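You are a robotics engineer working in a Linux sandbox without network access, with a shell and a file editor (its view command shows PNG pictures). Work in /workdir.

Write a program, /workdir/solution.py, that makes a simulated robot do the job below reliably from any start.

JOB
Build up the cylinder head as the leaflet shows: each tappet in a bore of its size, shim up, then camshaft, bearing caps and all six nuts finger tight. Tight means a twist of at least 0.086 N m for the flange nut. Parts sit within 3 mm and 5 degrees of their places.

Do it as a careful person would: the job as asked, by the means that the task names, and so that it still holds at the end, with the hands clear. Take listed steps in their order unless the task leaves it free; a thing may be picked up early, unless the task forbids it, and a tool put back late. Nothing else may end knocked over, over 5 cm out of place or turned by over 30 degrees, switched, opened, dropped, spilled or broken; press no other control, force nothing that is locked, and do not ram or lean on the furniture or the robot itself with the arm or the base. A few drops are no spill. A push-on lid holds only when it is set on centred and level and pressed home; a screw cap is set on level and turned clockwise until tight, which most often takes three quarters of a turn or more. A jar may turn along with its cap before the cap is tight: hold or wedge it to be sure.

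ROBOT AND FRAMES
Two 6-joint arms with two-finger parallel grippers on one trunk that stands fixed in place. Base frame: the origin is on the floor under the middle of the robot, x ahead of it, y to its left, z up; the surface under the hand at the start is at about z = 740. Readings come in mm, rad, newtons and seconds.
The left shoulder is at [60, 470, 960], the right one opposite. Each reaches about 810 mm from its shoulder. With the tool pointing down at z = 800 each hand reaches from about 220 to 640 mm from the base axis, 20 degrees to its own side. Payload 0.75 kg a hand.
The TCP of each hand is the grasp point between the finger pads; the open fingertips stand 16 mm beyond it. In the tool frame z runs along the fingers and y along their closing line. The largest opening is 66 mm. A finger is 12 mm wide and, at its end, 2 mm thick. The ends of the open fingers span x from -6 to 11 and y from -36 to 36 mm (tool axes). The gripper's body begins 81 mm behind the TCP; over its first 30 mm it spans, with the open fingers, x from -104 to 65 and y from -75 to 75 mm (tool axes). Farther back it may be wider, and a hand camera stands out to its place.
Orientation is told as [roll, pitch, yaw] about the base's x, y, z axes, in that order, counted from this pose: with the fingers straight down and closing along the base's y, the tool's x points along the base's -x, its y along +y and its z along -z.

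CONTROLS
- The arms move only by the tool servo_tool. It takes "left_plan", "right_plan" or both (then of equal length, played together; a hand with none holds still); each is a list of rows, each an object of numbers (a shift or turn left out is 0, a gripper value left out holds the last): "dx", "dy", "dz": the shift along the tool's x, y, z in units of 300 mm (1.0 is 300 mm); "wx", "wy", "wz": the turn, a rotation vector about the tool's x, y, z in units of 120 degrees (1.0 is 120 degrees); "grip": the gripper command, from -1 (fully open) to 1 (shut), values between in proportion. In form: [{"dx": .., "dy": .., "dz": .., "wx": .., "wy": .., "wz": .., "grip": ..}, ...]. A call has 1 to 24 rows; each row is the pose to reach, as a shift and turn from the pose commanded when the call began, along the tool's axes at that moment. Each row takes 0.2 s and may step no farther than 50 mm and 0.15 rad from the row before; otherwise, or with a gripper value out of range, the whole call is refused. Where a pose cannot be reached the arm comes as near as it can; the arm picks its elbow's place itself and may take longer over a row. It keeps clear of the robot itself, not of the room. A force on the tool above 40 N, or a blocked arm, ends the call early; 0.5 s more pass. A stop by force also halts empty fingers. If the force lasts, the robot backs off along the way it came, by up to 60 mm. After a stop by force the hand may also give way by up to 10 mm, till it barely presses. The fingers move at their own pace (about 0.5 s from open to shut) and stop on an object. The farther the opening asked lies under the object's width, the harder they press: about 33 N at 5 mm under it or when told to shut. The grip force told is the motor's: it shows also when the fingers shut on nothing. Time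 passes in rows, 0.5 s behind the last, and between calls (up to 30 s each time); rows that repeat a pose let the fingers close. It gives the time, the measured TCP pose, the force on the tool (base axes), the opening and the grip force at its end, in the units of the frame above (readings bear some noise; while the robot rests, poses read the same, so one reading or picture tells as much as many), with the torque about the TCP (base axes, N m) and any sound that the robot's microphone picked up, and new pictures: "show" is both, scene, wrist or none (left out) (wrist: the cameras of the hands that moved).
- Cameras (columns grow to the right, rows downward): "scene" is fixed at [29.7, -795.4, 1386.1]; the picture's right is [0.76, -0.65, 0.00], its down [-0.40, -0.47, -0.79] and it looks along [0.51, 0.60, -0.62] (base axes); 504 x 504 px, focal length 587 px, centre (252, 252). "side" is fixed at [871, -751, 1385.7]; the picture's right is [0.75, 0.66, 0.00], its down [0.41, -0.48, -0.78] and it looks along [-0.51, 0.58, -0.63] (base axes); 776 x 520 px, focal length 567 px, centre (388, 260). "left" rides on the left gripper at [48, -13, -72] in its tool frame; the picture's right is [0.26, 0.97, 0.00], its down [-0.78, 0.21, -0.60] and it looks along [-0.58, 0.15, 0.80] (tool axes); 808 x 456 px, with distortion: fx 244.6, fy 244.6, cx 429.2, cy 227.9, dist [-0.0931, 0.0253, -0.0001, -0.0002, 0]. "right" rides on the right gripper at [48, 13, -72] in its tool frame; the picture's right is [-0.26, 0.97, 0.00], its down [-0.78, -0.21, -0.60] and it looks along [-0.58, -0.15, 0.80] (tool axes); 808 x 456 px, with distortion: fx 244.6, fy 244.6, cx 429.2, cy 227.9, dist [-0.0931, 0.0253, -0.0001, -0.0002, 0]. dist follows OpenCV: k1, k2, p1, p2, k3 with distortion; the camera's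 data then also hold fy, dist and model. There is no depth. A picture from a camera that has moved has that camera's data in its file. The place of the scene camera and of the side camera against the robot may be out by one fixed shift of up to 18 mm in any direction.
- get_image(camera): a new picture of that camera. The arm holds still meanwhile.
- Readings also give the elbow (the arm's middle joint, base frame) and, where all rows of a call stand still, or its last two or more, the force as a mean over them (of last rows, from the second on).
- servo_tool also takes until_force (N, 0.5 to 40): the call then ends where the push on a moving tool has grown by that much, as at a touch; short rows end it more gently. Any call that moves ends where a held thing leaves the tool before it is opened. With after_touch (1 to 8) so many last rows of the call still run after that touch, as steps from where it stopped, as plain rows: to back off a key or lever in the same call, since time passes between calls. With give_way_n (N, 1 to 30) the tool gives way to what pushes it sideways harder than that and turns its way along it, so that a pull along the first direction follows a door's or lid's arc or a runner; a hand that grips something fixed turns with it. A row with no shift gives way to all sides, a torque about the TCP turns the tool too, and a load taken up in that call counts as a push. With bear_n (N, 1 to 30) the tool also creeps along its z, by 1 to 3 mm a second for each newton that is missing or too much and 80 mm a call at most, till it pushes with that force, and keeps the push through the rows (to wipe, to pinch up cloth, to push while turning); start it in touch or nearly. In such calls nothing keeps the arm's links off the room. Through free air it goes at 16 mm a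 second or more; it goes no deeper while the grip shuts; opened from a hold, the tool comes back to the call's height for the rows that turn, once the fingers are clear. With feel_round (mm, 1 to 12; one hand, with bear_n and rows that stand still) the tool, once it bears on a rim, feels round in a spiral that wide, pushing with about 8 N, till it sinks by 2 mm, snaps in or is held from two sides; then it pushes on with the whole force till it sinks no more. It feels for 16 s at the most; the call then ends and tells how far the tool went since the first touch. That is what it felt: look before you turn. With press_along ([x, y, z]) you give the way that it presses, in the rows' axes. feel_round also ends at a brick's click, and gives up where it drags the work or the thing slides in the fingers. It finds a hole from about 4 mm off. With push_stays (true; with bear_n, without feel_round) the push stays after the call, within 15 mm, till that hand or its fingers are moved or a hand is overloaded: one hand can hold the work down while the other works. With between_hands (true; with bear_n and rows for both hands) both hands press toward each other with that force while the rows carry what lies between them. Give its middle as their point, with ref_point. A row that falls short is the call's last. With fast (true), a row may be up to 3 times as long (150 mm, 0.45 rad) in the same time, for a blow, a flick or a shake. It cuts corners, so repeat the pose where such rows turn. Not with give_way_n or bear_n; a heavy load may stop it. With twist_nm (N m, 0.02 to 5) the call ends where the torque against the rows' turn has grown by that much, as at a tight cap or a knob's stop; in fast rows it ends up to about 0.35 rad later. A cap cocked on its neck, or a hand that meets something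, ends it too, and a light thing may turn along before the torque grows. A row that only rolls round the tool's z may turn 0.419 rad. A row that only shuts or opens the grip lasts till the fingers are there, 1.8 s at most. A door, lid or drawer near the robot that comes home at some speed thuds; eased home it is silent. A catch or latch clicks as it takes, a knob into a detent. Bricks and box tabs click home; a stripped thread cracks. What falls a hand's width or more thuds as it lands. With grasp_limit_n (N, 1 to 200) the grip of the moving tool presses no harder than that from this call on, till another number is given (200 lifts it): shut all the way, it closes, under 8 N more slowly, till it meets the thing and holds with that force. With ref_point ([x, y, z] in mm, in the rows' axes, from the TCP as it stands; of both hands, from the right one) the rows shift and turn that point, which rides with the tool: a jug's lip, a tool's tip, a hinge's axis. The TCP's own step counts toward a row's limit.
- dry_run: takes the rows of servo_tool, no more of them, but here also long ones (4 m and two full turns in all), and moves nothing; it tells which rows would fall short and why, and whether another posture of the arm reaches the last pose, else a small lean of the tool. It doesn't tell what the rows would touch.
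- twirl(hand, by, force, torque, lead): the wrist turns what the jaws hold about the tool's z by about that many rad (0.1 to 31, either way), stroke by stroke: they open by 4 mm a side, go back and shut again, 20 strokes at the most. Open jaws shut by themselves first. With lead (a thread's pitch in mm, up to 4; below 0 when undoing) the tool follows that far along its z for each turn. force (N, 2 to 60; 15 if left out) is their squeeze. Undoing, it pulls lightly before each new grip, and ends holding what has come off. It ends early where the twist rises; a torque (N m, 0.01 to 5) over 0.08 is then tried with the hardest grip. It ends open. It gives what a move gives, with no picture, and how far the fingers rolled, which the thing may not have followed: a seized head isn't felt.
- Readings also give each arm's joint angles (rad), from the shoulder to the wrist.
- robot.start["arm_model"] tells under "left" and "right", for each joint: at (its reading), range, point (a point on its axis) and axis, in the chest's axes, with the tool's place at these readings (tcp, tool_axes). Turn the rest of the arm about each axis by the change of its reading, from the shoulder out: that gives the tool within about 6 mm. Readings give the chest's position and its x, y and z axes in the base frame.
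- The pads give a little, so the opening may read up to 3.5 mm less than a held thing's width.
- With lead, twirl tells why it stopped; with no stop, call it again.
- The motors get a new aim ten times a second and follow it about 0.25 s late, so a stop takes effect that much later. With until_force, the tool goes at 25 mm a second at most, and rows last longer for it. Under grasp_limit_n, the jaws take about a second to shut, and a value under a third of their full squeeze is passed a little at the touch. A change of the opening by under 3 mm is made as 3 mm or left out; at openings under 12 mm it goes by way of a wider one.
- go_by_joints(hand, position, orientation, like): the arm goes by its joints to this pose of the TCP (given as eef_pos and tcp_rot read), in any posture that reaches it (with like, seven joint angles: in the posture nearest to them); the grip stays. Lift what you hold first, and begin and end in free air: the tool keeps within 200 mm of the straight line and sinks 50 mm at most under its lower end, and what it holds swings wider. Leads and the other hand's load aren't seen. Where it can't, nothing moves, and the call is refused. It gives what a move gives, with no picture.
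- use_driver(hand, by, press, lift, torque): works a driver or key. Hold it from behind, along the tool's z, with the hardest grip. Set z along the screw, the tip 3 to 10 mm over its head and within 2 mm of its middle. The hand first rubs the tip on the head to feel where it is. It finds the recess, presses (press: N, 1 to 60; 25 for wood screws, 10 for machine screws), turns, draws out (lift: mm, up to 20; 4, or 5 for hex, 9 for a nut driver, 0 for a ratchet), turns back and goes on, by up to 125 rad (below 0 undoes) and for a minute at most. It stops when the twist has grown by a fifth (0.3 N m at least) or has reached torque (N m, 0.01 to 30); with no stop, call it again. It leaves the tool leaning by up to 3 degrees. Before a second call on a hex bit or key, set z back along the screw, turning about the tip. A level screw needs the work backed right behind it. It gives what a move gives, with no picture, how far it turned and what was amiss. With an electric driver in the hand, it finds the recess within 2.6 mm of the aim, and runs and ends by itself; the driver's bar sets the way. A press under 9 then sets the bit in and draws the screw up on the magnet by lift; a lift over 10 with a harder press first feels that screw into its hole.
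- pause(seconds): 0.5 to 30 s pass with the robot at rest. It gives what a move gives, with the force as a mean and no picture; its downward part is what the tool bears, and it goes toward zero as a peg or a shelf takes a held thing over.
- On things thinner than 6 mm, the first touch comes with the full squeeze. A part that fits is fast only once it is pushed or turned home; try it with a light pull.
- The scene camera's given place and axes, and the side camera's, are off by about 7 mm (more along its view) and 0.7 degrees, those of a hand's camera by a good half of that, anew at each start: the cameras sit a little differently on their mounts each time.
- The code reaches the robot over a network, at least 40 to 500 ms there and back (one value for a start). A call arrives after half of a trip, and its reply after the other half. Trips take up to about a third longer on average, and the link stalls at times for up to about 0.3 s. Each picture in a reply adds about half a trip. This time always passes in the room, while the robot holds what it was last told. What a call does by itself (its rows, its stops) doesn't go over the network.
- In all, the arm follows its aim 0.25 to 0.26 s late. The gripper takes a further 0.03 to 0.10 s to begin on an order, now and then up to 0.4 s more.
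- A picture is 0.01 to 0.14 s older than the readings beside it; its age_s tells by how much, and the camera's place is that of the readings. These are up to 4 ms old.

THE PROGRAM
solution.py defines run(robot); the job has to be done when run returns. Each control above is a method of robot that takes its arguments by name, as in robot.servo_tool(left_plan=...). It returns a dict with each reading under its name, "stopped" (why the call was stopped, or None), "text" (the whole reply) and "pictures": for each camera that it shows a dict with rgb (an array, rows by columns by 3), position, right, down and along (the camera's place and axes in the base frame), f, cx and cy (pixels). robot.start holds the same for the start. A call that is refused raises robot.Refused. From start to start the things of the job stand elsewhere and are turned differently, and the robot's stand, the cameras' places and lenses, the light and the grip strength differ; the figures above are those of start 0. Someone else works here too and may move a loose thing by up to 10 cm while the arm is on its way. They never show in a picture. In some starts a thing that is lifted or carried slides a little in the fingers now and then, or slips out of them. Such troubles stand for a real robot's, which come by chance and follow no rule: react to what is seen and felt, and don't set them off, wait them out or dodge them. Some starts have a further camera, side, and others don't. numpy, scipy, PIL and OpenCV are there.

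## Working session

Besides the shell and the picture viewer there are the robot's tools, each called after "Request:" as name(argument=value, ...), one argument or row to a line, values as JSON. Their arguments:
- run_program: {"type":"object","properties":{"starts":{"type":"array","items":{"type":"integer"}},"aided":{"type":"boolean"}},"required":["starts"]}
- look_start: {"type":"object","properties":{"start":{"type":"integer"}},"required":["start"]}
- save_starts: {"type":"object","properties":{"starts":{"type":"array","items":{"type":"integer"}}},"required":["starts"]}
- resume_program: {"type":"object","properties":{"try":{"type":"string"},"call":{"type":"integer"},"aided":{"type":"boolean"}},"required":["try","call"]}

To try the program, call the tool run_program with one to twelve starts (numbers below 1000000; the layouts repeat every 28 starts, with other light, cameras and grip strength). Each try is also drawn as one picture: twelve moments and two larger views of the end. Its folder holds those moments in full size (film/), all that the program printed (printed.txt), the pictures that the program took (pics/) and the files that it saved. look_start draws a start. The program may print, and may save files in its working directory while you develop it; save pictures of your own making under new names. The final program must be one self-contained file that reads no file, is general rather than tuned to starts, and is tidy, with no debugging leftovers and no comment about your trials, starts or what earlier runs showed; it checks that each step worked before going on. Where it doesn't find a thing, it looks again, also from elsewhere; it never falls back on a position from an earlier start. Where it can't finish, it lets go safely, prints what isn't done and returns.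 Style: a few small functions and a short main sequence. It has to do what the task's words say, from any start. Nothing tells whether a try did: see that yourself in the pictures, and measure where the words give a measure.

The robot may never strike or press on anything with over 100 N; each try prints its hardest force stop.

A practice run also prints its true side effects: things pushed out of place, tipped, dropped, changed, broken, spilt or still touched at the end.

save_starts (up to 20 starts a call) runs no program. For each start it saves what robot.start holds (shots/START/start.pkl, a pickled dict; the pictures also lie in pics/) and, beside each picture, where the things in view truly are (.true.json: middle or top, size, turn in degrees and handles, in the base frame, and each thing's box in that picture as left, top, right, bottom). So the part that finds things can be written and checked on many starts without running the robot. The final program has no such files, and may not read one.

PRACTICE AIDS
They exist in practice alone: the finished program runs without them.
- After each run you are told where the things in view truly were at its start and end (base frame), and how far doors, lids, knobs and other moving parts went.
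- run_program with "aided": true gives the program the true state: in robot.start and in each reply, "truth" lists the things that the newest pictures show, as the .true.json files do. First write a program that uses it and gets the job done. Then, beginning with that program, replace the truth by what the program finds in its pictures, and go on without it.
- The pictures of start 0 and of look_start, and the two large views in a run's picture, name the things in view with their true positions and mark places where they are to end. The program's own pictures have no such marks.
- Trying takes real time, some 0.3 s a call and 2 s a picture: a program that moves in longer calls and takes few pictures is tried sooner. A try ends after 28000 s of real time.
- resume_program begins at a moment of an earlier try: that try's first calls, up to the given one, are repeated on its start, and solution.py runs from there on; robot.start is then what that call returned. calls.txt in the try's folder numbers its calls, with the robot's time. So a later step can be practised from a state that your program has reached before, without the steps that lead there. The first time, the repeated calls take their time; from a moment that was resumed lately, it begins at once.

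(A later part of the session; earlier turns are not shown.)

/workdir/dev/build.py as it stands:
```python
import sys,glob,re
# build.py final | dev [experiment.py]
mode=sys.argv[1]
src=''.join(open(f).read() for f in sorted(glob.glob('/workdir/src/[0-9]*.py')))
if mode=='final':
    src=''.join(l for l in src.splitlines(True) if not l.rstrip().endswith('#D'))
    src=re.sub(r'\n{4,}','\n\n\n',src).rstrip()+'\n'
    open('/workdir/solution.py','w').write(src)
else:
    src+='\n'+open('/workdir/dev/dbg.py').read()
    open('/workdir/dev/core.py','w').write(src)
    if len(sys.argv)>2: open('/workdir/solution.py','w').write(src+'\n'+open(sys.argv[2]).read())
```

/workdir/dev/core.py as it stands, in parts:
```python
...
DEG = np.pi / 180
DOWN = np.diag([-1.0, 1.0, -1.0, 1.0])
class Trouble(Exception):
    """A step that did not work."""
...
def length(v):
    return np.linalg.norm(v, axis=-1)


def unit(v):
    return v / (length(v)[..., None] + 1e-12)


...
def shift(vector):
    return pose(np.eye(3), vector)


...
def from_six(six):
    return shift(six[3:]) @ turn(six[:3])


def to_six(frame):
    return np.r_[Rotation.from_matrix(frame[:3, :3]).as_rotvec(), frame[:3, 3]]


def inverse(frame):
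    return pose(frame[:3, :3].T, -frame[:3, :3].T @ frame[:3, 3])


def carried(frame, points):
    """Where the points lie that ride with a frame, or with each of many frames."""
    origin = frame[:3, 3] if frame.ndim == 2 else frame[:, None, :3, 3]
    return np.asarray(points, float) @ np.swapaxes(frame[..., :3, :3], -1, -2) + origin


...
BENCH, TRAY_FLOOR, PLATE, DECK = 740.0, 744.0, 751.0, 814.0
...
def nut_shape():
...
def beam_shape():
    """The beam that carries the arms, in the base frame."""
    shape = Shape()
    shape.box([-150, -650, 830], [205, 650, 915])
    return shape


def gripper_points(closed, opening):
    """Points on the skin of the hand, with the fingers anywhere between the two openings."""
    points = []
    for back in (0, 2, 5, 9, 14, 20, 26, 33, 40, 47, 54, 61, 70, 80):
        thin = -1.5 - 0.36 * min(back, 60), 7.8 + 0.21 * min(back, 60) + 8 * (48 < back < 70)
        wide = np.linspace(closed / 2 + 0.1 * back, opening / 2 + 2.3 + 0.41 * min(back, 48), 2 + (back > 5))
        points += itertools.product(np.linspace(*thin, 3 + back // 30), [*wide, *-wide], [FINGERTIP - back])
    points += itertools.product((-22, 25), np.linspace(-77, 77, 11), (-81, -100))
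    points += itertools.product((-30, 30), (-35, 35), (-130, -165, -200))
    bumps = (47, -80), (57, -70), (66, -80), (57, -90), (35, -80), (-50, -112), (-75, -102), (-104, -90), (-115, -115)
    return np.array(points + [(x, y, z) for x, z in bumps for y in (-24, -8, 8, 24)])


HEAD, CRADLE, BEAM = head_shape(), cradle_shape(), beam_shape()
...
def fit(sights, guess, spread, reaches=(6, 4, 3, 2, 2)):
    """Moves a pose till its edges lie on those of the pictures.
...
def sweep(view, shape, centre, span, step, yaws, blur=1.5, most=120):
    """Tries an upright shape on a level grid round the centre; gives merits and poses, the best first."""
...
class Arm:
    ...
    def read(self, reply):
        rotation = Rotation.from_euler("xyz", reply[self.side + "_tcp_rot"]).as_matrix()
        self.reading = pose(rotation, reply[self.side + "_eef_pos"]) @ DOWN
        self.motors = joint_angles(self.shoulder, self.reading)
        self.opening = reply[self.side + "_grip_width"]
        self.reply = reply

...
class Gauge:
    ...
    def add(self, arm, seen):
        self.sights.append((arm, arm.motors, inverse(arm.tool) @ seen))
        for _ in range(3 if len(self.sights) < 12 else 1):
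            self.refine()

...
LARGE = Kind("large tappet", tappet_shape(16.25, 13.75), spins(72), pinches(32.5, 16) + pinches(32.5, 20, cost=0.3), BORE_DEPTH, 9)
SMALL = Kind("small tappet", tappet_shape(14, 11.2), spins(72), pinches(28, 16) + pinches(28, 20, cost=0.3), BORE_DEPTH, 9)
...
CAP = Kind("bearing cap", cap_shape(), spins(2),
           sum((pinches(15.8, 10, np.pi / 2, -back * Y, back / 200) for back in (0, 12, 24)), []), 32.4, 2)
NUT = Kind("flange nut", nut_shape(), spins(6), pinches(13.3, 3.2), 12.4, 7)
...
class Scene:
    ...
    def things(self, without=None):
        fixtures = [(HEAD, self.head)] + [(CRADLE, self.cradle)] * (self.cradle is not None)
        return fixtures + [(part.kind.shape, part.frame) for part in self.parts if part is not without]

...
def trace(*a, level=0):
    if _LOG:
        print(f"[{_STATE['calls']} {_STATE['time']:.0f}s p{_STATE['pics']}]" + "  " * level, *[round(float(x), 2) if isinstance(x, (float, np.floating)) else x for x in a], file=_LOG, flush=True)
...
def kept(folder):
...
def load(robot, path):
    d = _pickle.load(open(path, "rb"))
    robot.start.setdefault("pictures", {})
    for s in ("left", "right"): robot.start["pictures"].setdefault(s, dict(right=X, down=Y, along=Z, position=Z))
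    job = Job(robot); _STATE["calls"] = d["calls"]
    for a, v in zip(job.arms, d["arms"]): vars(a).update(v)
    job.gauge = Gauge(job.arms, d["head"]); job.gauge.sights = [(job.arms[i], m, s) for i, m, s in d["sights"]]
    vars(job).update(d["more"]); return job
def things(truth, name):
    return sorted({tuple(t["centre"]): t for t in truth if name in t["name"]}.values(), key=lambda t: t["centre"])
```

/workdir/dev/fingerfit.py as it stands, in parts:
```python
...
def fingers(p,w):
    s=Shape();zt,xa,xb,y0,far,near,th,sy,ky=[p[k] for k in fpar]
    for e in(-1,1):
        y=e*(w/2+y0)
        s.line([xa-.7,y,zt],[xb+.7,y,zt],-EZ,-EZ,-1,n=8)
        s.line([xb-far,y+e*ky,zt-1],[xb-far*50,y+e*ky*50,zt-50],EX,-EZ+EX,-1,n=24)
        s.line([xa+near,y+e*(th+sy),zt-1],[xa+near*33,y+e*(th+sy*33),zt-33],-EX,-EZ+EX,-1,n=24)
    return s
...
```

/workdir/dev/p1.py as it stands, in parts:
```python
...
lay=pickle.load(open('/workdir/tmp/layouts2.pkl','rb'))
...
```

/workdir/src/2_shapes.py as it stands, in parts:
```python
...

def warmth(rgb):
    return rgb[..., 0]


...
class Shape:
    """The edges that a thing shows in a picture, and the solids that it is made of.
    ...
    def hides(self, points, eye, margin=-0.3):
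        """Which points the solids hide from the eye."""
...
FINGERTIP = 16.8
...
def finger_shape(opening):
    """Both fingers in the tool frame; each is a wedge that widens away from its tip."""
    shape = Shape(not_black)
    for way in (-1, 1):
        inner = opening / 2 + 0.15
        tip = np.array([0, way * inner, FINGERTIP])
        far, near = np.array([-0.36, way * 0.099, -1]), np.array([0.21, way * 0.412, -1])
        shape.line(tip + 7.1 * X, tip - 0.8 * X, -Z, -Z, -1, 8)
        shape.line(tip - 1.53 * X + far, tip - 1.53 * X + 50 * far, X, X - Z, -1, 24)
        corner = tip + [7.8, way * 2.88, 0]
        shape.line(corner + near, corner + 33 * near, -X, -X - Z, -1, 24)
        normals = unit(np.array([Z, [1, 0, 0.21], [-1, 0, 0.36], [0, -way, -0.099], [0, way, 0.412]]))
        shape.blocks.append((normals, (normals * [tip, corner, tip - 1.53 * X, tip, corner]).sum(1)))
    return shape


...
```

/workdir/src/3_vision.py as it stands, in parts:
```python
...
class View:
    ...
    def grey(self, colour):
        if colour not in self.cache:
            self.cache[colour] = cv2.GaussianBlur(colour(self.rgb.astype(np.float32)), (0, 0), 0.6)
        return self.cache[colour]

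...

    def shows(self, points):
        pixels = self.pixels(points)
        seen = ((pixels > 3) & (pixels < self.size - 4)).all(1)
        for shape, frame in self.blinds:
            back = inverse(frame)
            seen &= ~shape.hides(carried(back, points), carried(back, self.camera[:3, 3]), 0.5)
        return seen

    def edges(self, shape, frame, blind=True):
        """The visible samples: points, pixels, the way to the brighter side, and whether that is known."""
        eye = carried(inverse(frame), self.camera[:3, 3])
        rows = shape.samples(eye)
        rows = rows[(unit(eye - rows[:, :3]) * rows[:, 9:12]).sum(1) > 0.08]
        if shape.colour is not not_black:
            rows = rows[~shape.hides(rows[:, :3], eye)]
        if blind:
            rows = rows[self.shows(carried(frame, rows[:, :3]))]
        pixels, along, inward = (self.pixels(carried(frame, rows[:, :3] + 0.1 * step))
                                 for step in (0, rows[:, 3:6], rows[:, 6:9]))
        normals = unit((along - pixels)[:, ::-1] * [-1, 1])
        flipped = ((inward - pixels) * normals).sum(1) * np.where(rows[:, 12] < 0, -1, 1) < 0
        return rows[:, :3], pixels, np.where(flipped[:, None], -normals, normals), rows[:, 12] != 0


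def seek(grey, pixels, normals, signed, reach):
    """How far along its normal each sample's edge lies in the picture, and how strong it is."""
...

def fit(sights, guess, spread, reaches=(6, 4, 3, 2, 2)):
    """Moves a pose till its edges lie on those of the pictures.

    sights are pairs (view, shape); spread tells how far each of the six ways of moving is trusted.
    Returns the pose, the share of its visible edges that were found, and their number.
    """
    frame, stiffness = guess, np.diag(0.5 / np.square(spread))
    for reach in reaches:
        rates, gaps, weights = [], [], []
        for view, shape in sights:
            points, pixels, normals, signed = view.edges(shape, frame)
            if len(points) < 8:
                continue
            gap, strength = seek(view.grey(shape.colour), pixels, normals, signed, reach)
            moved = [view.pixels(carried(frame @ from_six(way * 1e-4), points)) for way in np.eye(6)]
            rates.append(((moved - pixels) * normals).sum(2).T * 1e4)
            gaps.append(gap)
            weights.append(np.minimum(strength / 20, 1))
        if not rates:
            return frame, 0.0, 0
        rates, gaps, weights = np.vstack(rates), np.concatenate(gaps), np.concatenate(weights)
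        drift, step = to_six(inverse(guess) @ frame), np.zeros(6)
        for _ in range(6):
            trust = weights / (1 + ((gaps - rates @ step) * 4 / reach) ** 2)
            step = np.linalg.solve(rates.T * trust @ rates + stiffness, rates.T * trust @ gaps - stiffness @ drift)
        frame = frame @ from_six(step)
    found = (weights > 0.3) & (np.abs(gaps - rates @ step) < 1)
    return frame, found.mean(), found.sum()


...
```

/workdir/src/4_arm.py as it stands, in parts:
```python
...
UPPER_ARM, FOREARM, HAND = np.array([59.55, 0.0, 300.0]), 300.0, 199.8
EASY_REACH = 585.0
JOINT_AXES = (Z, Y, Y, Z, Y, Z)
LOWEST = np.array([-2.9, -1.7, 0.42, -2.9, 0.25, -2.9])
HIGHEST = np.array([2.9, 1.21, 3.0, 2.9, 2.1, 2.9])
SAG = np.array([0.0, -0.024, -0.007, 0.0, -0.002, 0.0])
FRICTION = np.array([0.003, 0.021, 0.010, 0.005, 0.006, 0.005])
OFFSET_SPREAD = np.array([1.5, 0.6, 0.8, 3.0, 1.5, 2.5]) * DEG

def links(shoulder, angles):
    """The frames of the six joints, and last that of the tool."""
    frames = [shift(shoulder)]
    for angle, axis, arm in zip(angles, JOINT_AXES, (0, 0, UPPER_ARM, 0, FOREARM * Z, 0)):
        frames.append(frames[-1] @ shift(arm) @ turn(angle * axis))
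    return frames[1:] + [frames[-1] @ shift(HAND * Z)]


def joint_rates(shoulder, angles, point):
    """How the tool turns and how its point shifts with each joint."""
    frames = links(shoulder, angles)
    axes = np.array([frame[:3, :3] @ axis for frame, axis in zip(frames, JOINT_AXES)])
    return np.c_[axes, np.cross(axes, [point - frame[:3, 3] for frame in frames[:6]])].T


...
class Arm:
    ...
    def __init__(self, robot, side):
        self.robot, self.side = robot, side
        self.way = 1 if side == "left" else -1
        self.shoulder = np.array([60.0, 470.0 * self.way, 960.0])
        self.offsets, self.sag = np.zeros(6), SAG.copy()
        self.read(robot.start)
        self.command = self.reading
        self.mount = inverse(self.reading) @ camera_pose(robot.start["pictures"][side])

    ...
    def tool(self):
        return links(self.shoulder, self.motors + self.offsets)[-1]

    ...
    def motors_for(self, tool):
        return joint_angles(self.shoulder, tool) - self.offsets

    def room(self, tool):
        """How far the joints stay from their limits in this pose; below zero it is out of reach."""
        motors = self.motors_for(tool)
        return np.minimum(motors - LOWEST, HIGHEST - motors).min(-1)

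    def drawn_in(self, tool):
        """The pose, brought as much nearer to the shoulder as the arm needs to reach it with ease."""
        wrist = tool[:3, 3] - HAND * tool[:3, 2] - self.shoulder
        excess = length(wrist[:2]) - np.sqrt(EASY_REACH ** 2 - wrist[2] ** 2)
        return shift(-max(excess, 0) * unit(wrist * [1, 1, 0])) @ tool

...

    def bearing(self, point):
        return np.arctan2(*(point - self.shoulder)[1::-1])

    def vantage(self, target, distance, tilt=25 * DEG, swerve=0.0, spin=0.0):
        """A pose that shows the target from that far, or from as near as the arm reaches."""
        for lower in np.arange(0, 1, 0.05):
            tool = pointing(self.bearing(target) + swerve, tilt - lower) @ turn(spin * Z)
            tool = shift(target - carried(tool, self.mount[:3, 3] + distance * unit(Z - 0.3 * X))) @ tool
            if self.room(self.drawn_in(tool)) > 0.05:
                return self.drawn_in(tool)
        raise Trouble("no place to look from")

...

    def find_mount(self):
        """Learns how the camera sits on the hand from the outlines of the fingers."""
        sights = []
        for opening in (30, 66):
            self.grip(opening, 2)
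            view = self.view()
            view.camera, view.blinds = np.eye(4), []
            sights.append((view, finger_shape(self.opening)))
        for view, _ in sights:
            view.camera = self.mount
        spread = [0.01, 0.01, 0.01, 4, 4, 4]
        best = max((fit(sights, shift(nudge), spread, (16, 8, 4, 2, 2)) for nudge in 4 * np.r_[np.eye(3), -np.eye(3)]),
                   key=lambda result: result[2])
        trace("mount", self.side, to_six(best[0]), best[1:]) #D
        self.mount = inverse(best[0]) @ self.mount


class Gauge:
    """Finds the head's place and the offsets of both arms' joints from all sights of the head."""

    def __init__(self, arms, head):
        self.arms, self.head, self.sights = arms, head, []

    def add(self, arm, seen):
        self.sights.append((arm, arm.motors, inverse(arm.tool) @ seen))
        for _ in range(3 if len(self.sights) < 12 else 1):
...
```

View /workdir/tmp/a.png

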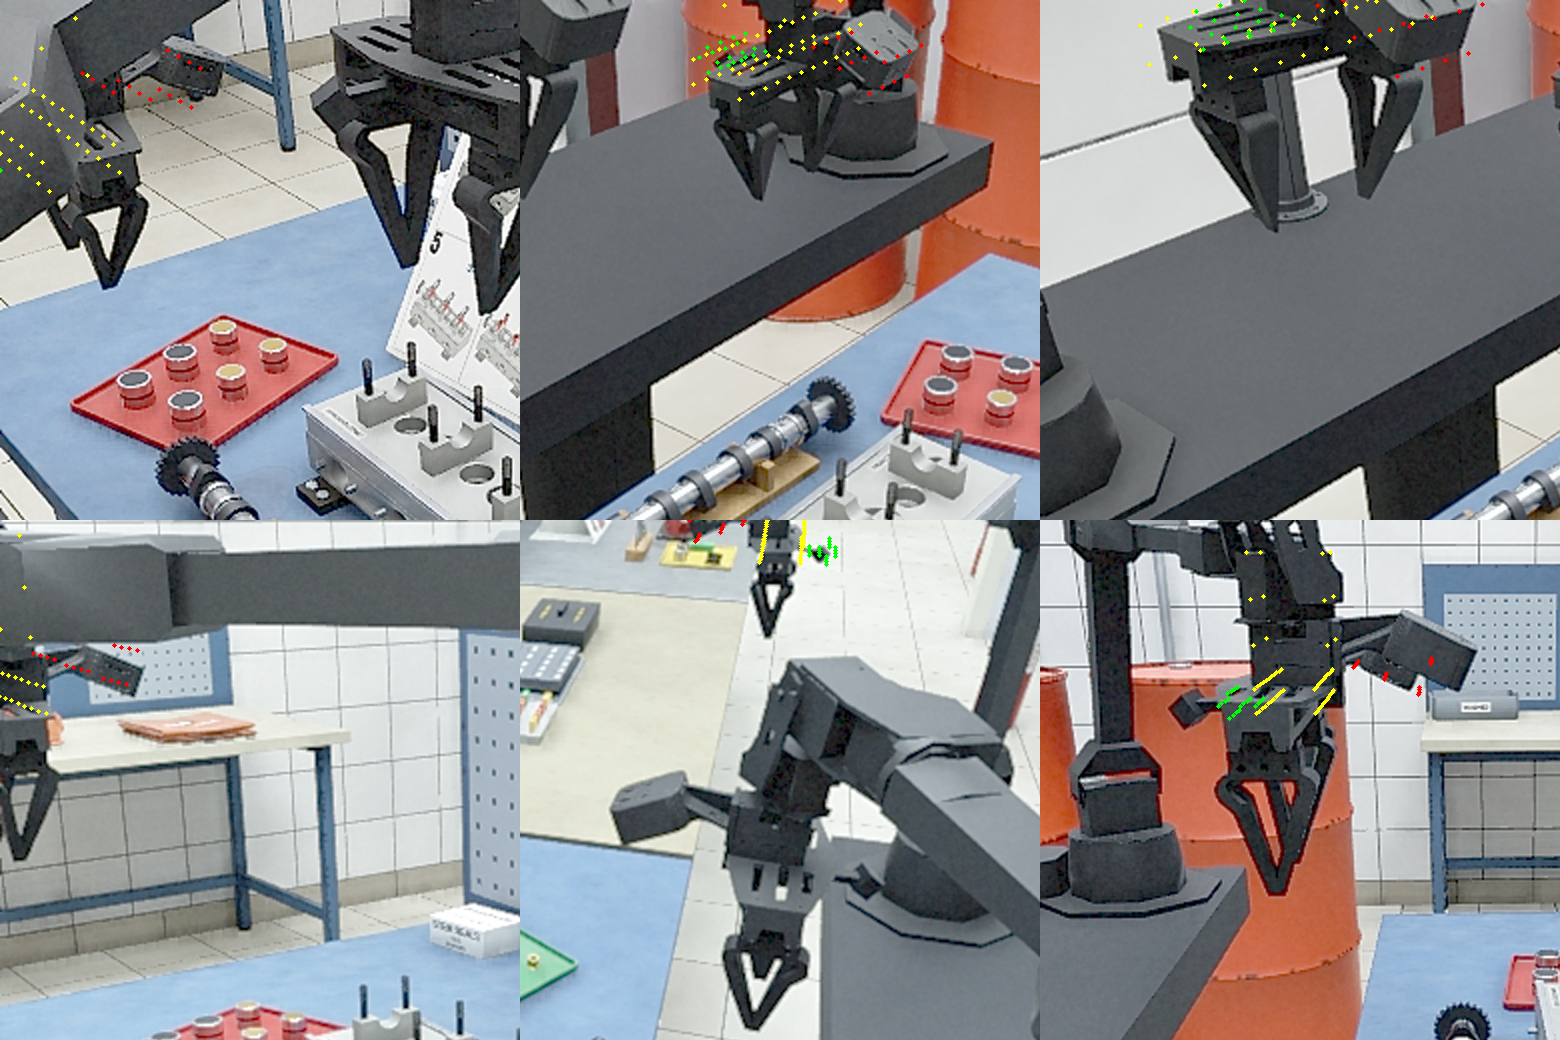

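```bash
cd /workdir && python3 - <<'E'
p='src/2_shapes.py';s=open(p).read()
s=s.replace("(-115, -115)","(-124, -125)").replace("[-150, -650, 830]","[-150, -650, BENCH]")
open(p,'w').write(s)
E
python3 dev/build.py dev; cd dev; cat > ../tmp/t1.py <<'E'
import sys,json,time;sys.path.insert(0,'/workdir/dev')
from core import *
def brass(rgb): return rgb[...,0]-.6*rgb[...,2]
def brass2(rgb): return np.minimum(rgb[...,0],1.3*rgb[...,1])-.7*rgb[...,2]
N2=nut_shape();N2.colour=brass
N3=nut_shape();N3.colour=brass2
T=[('large',LARGE.shape,3,[0],2),('small',SMALL.shape,3,[0],2),('cap',CAP.shape,3.5,np.arange(0,180,12)*DEG,2.5),('nut',NUT.shape,2,[0,.52],1.2),('nut',N2,2,[0,.52],1.2),('nut',N3,2,[0,.52],1.2)]
OFF={24:(3.3,.3,-2),0:(-4.5,2.1,-3.3),27:(.8,4.5,-3.3)}
for name,sh,step,yaws,blur in T:
  pos=[];neg=[];miss=0;t0=time.time();nv=0;err=[]
  for s in OFF:
    for i,v in enumerate(kept('/workdir/runs/012_start%d'%s)):
        if i not in(0,1,4,5,8,10,12): continue
        nv+=1;v.blinds.append((HEAD,v.info['head']))
        c=np.array([*v.info['target'][:2],742.]);tr=[np.array(t['centre'][:2])+OFF[s][:2] for t in things(v.info['truth'],name)];hit=set()
        for m,F in sweep(v,sh,c,160,step,yaws,blur,48):
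            G,share,n=fit([(v,sh)],F,(.004,.004,.2,5,5,2),(4,3,2,2))
            d=length(np.array(tr)-G[:2,3])
            if d.min()<4:
                if d.argmin() not in hit and i in (0,1,4,5): pos.append((round(m,2),round(share,2),n));err.append(d.min())
                hit.add(d.argmin())
            else: neg.append((n,round(share,2),round(m,2),s,i,G[:2,3].round().tolist()))
        if i in((0,1) if name in('large','small') else (4,5)): miss+=len(tr)-len(hit)
  p=np.array(pos);print(name,sh.colour.__name__,'miss',miss,'of',len(pos),'min',p.min(0),'p10',np.percentile(p,10,axis=0),'med',np.median(p,0),'err %.1f'%max(err),'%.2fs'%((time.time()-t0)/nv));print('   neg',[tuple(float(x) if not isinstance(x,list) else x for x in q) for q in sorted(neg)[::-1][:4]])
E
python3 ../tmp/t1.py
```

```text
large whiteness miss 1 of 17 min [0.07 0.73 8.  ] p10 [ 0.17  0.93 26.8 ] med [ 0.36  1.   72.  ] err 2.8 0.18s
   neg [(27.0, 0.38, 0.15, 24.0, 1.0, [526.0, 161.0]), (27.0, 0.38, 0.12, 24.0, 0.0, [527.0, 161.0]), (24.0, 0.33, 0.11, 27.0, 0.0, [588.0, 291.0]), (24.0, 0.33, 0.1, 27.0, 0.0, [595.0, 357.0])]
small whiteness miss 0 of 18 min [ 0.17  0.72 18.  ] p10 [ 0.21  0.92 55.5 ] med [ 0.29  1.   72.  ] err 3.0 0.18s
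   neg [(32.0, 0.44, 0.07, 27.0, 12.0, [459.0, 55.0]), (30.0, 0.42, 0.08, 24.0, 12.0, [306.0, -112.0]), (27.0, 0.4, 0.06, 24.0, 8.0, [354.0, -342.0]), (26.0, 0.36, 0.2, 27.0, 0.0, [531.0, 368.0])]
cap whiteness miss 0 of 18 min [ 0.29  0.85 35.  ] p10 [ 0.35  1.   57.3 ] med [ 0.43  1.   88.  ] err 2.8 0.55s
   neg [(50.0, 0.57, 0.21, 0.0, 4.0, [594.0, -394.0]), (49.0, 0.58, 0.19, 27.0, 10.0, [344.0, -60.0]), (49.0, 0.56, 0.19, 24.0, 4.0, [542.0, -414.0]), (48.0, 0.55, 0.24, 24.0, 4.0, [493.0, -503.0])]
nut warmth miss 3 of 33 min [ 0.15  0.81 17.  ] p10 [ 0.39  0.97 38.8 ] med [ 0.58  1.   60.  ] err 3.1 0.24s
   neg [(39.0, 0.65, 0.14, 27.0, 8.0, [515.0, -238.0]), (38.0, 0.63, 0.19, 27.0, 4.0, [561.0, -244.0]), (36.0, 0.6, 0.19, 0.0, 10.0, [350.0, -50.0]), (35.0, 0.58, 0.13, 27.0, 10.0, [466.0, -7.0])]
nut brass miss 3 of 33 min [ 0.12  0.79 17.  ] p10 [ 0.28  0.97 36.2 ] med [ 0.45  1.   60.  ] err 3.1 0.24s
   neg [(41.0, 0.68, 0.11, 27.0, 8.0, [515.0, -238.0]), (36.0, 0.6, 0.13, 27.0, 4.0, [563.0, -242.0]), (35.0, 0.58, 0.13, 0.0, 10.0, [350.0, -50.0]), (35.0, 0.58, 0.11, 24.0, 4.0, [432.0, -385.0])]
nut brass2 miss 3 of 33 min [ 0.11  0.75 17.  ] p10 [ 0.26  0.97 36.2 ] med [ 0.41  1.   60.  ] err 3.1 0.24s
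   neg [(41.0, 0.68, 0.11, 27.0, 8.0, [515.0, -238.0]), (37.0, 0.62, 0.08, 0.0, 8.0, [476.0, -360.0]), (36.0, 0.6, 0.12, 27.0, 4.0, [563.0, -242.0]), (35.0, 0.58, 0.1, 24.0, 4.0, [432.0, -385.0])]
```

```bash
cd /workdir/dev && python3 - <<'E'
from p1 import *
R={}
for s,(H,th) in lay.items():
    for n in ('tappet','nut','cap','camshaft'):
        P=np.array([t['centre'][:2] for t in th if n in t['name']]);R.setdefault(n,[]).append(np.r_[P.mean(0)-H[:2,3],P.mean(0),P.min(0),P.max(0)])
for n,v in R.items():
    v=np.array(v);print(n,'rel',v[:,:2].min(0),np.median(v[:,:2],0),v[:,:2].max(0),'abs',v[:,4:6].min(0),v[:,6:].max(0))
print([(s,int(t['yaw']),(np.array(t['centre'][:2])-H[:2,3]).round().tolist()) for s,(H,th) in lay.items() for t in th if t['name']=='camshaft'])
E
```

```text
tappet rel [-105.87  275.77] [ -9.64 333.92] [ 87.43 359.53] abs [307. 120.] [707. 407.]
nut rel [-155.62 -378.67] [ -48.23 -329.58] [  24.32 -269.91] abs [ 285. -551.] [ 615. -200.]
cap rel [ -53.62 -376.2 ] [  47.48 -332.13] [ 125.32 -262.93] abs [ 395. -537.] [ 681. -175.]
camshaft rel [-199.36 -234.36] [-165.67    8.21] [142.55  48.3 ] abs [ 274. -244.] [543.  62.]
[(0, -93, [-166.0, 38.0]), (1, -94, [143.0, -38.0]), (2, -93, [-157.0, 15.0]), (3, -92, [-139.0, -32.0]), (4, 175, [4.0, -234.0]), (5, -84, [-182.0, 9.0]), (6, -99, [-176.0, 25.0]), (7, -89, [-135.0, 21.0]), (8, -89, [-179.0, -31.0]), (9, -93, [-176.0, 48.0]), (10, -89, [-173.0, 12.0]), (11, -91, [-142.0, -7.0]), (12, -95, [-187.0, 16.0]), (13, -100, [-170.0, -34.0]), (14, -90, [-170.0, 43.0]), (15, -93, [-148.0, 3.0]), (16, -86, [-158.0, -5.0]), (17, -101, [-162.0, 12.0]), (18, -89, [-199.0, -20.0]), (19, -89, [-166.0, 8.0]), (20, -82, [-160.0, 39.0]), (21, -91, [-136.0, -33.0]), (22, -87, [-166.0, 8.0]), (23, -92, [-166.0, -25.0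]), (24, -103, [-166.0, 6.0]), (25, -92, [-172.0, 15.0]), (26, -97, [-149.0, -13.0]), (27, -86, [-154.0, 30.0])]
```

```bash
cd /workdir && python3 - <<'E'
# ---- vision
p='src/3_vision.py';s=open(p).read()
s=s.replace('''    def shows(self, points):
        pixels = self.pixels(points)
        seen = ((pixels > 3) & (pixels < self.size - 4)).all(1)
        for shape, frame in self.blinds:
            back = inverse(frame)
            seen &= ~shape.hides(carried(back, points), carried(back, self.camera[:3, 3]), 0.5)
        return seen
''','''    def shows(self, points, own=None):
        """Which points are in the picture and not behind anything but their own shape."""
        pixels = self.pixels(points)
        seen = ((pixels > 3) & (pixels < self.size - 4)).all(1)
        for shape, frame in self.blinds:
            local = carried(inverse(frame), np.r_[points[seen], self.camera[None, :3, 3]])
            if shape is not own and np.all((local.max(0) > shape.low) & (local.min(0) < shape.high)):
                seen[seen] = ~shape.hides(local[:-1], local[-1], 0.5)
        return seen
''')
s=s.replace("self.shows(carried(frame, rows[:, :3]))","self.shows(carried(frame, rows[:, :3]), shape)")
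a=s.index('def fit(');
s=s[:a]+'''Match = namedtuple("Match", "count share frame")


def fit(view, shape, guess, spread, reaches=(6, 4, 3, 2, 2), pivot=np.eye(4)):
    """Moves a pose till the shape's edges lie on those of the picture.

    spread tells how far it may turn about and shift along the pivot's axes, which ride with the shape.
    """
    start, drift, stiffness = guess @ pivot, np.zeros(6), np.diag(0.5 / np.square(spread))
    for reach in reaches:
        frames = start @ [from_six(drift + way) for way in np.eye(7, 6, -1) * 1e-4] @ inverse(pivot)
        points, pixels, normals, signed = view.edges(shape, frames[0])
        if len(points) < 8:
            return Match(0, 0.0, guess)
        gaps, strength = seek(view.grey(shape.colour), pixels, normals, signed, reach)
        rates = ((view.pixels(carried(frames[1:], points)) - pixels) * normals).sum(2).T * 1e4
        step = np.zeros(6)
        for _ in range(6):
            trust = np.minimum(strength / 20, 1) / (1 + ((gaps - rates @ step) * 4 / reach) ** 2)
            step = np.linalg.solve(rates.T * trust @ rates + stiffness, rates.T * trust @ gaps - stiffness @ drift)
        drift = drift + step
    found = (strength > 6) & (np.abs(gaps - rates @ step) < 1)
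    return Match(found.sum(), found.mean(), start @ from_six(drift) @ inverse(pivot))


def sweep(view, shape, frames, span, step, spread, tries):
    """Shifts these poses over a level grid and fits the shape where it matches best; the best comes first."""
    ticks = np.arange(-span, span + 0.1, step)
    grid = np.stack(np.meshgrid(ticks, ticks, [0]), -1)[:, :, 0]
    pitch = step * view.focal[0] / length(frames[0][:3, 3] - view.camera[:3, 3])
    slopes, merits = view.slopes(shape.colour, round(np.clip(0.6 * pitch, 1, 3), 1)), []
    for frame in frames:
        points, _, normals, signed = view.edges(shape, frame, blind=False)
        chosen = np.flatnonzero(signed)[::1 + signed.sum() // 64]
        merit = np.zeros(grid.shape[:2])
        for point, normal in zip(carried(frame, points[chosen]), normals[chosen]):
            rise = cv2.remap(slopes, view.pixels(point + grid).astype(np.float32), None, cv2.INTER_LINEAR) @ normal
            merit += rise * np.abs(rise) / len(chosen)
        merits.append(merit)
    merit, which = np.max(merits, axis=0), np.argmax(merits, axis=0)
    peaks = np.argwhere((merit >= cv2.dilate(merit, np.ones((5, 5)))) & (merit > 0))
    peaks = sorted(map(tuple, peaks), key=lambda peak: -merit[peak])[:tries]
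    reaches = (int(1.5 * pitch) + 3, 4, 3, 2, 2)
    matches = [fit(view, shape, shift(grid[peak]) @ frames[which[peak]], spread, reaches) for peak in peaks]
    return sorted(matches, key=lambda match: -match.count) or [Match(0, 0.0, frames[0])]
'''
open(p,'w').write(s)

p='src/2_shapes.py';s=open(p).read()
s=s.replace('''    shape = Shape(not_black)
''','''    shape = Shape(not_black)
    shape.low, shape.high = np.array([-30, -80, -90]), np.array([30, 80, FINGERTIP])
''')
s=s.replace('''def warmth(rgb):
    return rgb[..., 0]
''','''def warmth(rgb):
    return rgb[..., 0] - 0.6 * rgb[..., 2]
''')
open(p,'w').write(s)

# ---- arm
p='src/4_arm.py';s=open(p).read()
s=s.replace("EASY_REACH = 585.0\n","EASY_REACH, FULL_REACH = 585.0, 600.0\n")
s=s.replace("OFFSET_SPREAD =","STIFFNESS = np.array([80e3, 80e3, 80e3, 12e3, 12e3, 12e3])\nOFFSET_SPREAD =")
s=s.replace("self.offsets, self.sag = np.zeros(6), SAG.copy()","self.offsets, self.weight = np.zeros(6), 0.0")
a=s.index('    def drawn_in');b=s.index('    def bearing')
s=s[:a]+'''    def drawn_in(self, tool, reach=FULL_REACH):
        """The pose, brought as much nearer to the shoulder as the wrist needs to be within that reach."""
        wrist = tool[:3, 3] - HAND * tool[:3, 2] - self.shoulder
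        excess = length(wrist[:2]) - np.sqrt(reach ** 2 - wrist[2] ** 2)
        return shift(-max(excess, 0) * unit(wrist * [1, 1, 0])) @ tool

    def sag(self, motors):
        """By how much each joint's command has to lead it to bear the arm and its load."""
        point = links(self.shoulder, motors)[-1][:3, 3]
        return SAG + self.weight * joint_rates(self.shoulder, motors, point)[5] / STIFFNESS

    def send(self, commands, openings=None):
        """Plays a row for each commanded pose, and more rows where a step is too long."""
        plan, last = [], self.command
        for command, opening in zip(commands, openings or itertools.repeat(None)):
            step = to_six(inverse(last) @ command)
            count = 1 + int(max(length(step[:3]) / 0.145, length(step[3:]) / 48))
            plan += [(last @ from_six(step * (index + 1) / count), opening) for index in range(count)]
            last = command
        while plan:
            rows = []
            for frame, opening in plan[:24]:
                step = to_six(inverse(self.command) @ frame) / np.repeat([120 * DEG, 300], 3)
                rows.append(dict(zip(("wx", "wy", "wz", "dx", "dy", "dz"), step.tolist())))
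                if opening is not None:
                    rows[-1]["grip"] = float(np.clip(1 - opening / 33, -1, 1))
            self.read(self.robot.servo_tool(**{self.side + "_plan": rows}))
            self.command, plan = frame, plan[24:]
            trace("send", self.side, len(rows), "at", self.tool[:3, 3].round(1), "e", (self.lag * 1000).round(), "w", self.opening, "F", self.reply[self.side + "_wrist_force"], self.reply["stopped"] or "", level=2) #D
            if self.reply["stopped"]:
                self.command, self.astray = self.reading, True
                raise Trouble(self.reply["stopped"])

    def follow(self, path, openings=None):
        """Runs through motor angles; each command leads its joint by what gravity and friction take."""
        if np.any(path < LOWEST - 0.4) or np.any(path > HIGHEST + 0.4):
            raise Trouble("the way is out of reach")
        path = np.clip(path, LOWEST - 0.08, HIGHEST + [0.08, 0, 0.08, 0.08, 0.08, 0.08])
        ways = np.clip(np.diff([self.motors, *path], axis=0) / 0.001, -1, 1)
        leads = ways * FRICTION + [self.sag(motors) for motors in path]
        self.send([links(self.shoulder, angles)[-1] for angles in path + leads], openings)

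    def arc(self, start, end):
        """The motor angles on the way from one pose to another when all joints turn evenly."""
        start, end = self.motors_for(start), self.motors_for(end)
        count = 1 + int(max(np.abs(end - start) / [0.07, 0.07, 0.1, 0.12, 0.12, 0.13]))
        return np.linspace(start, end, count + 1)[1:]

    def line(self, start, end, pace):
        """The motor angles on the straight way from one pose to another, so many mm apart."""
        step = to_six(inverse(start) @ end)
        count = 1 + int(max(length(step[3:]), 200 * length(step[:3])) / pace)
        parts = np.linspace(0, 1, count + 1)[1:]
        return self.motors_for(np.array([self.drawn_in(start @ from_six(step * part)) for part in parts]))

    def swing(self, tool):
        self.follow(self.arc(self.tool, tool))

    def slide(self, tool, pace=6.0):
        self.follow(self.line(self.tool, tool, pace))

    def jump(self, tool):
        """Goes to a pose by the robot's own means, after which the commanded pose is known."""
        target = links(self.shoulder, self.motors_for(tool))[-1]
        angles = Rotation.from_matrix((target @ DOWN)[:3, :3]).as_euler("xyz")
        like = np.insert(self.motors_for(tool) * np.where([1, 0, 0, 1, 0, 1], -self.way, 1), 2, 0)
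        self.read(self.robot.go_by_joints(hand=self.side, position=target[:3, 3].tolist(),
                                          orientation=angles.tolist(), like=like.tolist()))
        self.astray = bool(self.reply["stopped"])
        self.command = self.reading if self.astray else target

    def grip(self, opening, rows=1):
        self.send([self.command] * rows, [opening] * rows)

    def let_go(self, opening):
        """Stops pressing and bearing, then opens the fingers."""
        self.weight = 0.0
        self.follow(np.array([self.motors] * 4), [None, None, opening, opening])

    def slack(self):
        """The lags between which the joints stick."""
        sag = self.sag(self.motors)
        return np.array([np.minimum(sag - FRICTION, self.lag), np.maximum(sag + FRICTION, self.lag)])

    def nudge(self, miss, point, slack):
        """Shifts a point of the tool by a little, taking up the slack, which is put right by what happens."""
        rates = joint_rates(self.shoulder, self.motors + self.offsets, carried(self.tool, point))
        response, step, before = np.linalg.inv(rates)[:, 3:], np.zeros(3), self.motors
        for _ in range(20):
            lag = self.lag + response @ step
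            step += 0.5 * (miss - rates[3:] @ (lag - np.clip(lag, *slack)))
        self.send([shift(step * min(1, (4 + length(miss)) / length(step))) @ self.command] * 2)
        slack[0] = np.where(self.motors < before - 0.001, self.lag, np.minimum(slack[0], self.lag))
        slack[1] = np.where(self.motors > before + 0.001, self.lag, np.maximum(slack[1], self.lag))

    def centre(self, goal, point, within):
        """Brings a point of the tool over the goal."""
        slack = self.slack()
        for _ in range(8):
            miss = goal - carried(self.tool, point)
            trace("centre", miss, level=1) #D
            if length(miss[:2]) < within or miss[2] > 4:
                break
            self.nudge(np.minimum(np.maximum(miss, [-9, -9, -2]), [9, 9, 0]), point, slack)

    def lower(self, goal, point, guided=0.0):
        """Lowers a point of the tool to the goal, or till it rests on something; gives the height that is left.

        It steers towards the goal except over the last stretch, where the part is guided.
        """
        slack, push, height = self.slack(), 0.0, carried(self.tool, point)[2] - goal[2]
        while height > 0.5 and push < 9:
            free = height > guided - 1.5
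            step = min(height, 2 if height > guided - 4 else 5)
            miss = np.clip(goal - carried(self.tool, point), -2, 2) * free
            self.nudge(np.r_[miss[:2], -step], point, slack)
            before, height = height, carried(self.tool, point)[2] - goal[2]
            push = max(push + step - (before - height), 0) if before - height < 0.6 * step else push / 2
            trace("lower", carried(self.tool, point) - goal, "push", float(push), level=1) #D
        return height

'''+s[b:]
s=s.replace('''            if self.room(self.drawn_in(tool)) > 0.05:
                return self.drawn_in(tool)
''','''            tool = self.drawn_in(tool, EASY_REACH)
            if self.room(tool) > 0.05:
                return tool
''')
s=s.replace("self.command = self.reading\n        self.mount","self.command, self.astray = self.reading, True\n        self.mount")
a=s.index('    def find_mount');b=s.index('class Gauge')
s=s[:a]+'''    def find_mount(self):
        """Learns how the camera sits on the hand from the outlines of the fingers."""
        found = []
        for opening in (30, 66):
            self.grip(opening, 2)
            view = self.view()
            view.camera, view.blinds = self.mount, []
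            found.append((view, finger_shape(self.opening)))
        spread = [0.01, 0.01, 0.01, 4, 4, 4]
        MOUNT
'''+s[b:]
open(p,'w').write(s)
E
grep -n "MOUNT" src/4_arm.py
```

```text
231:        MOUNT
```

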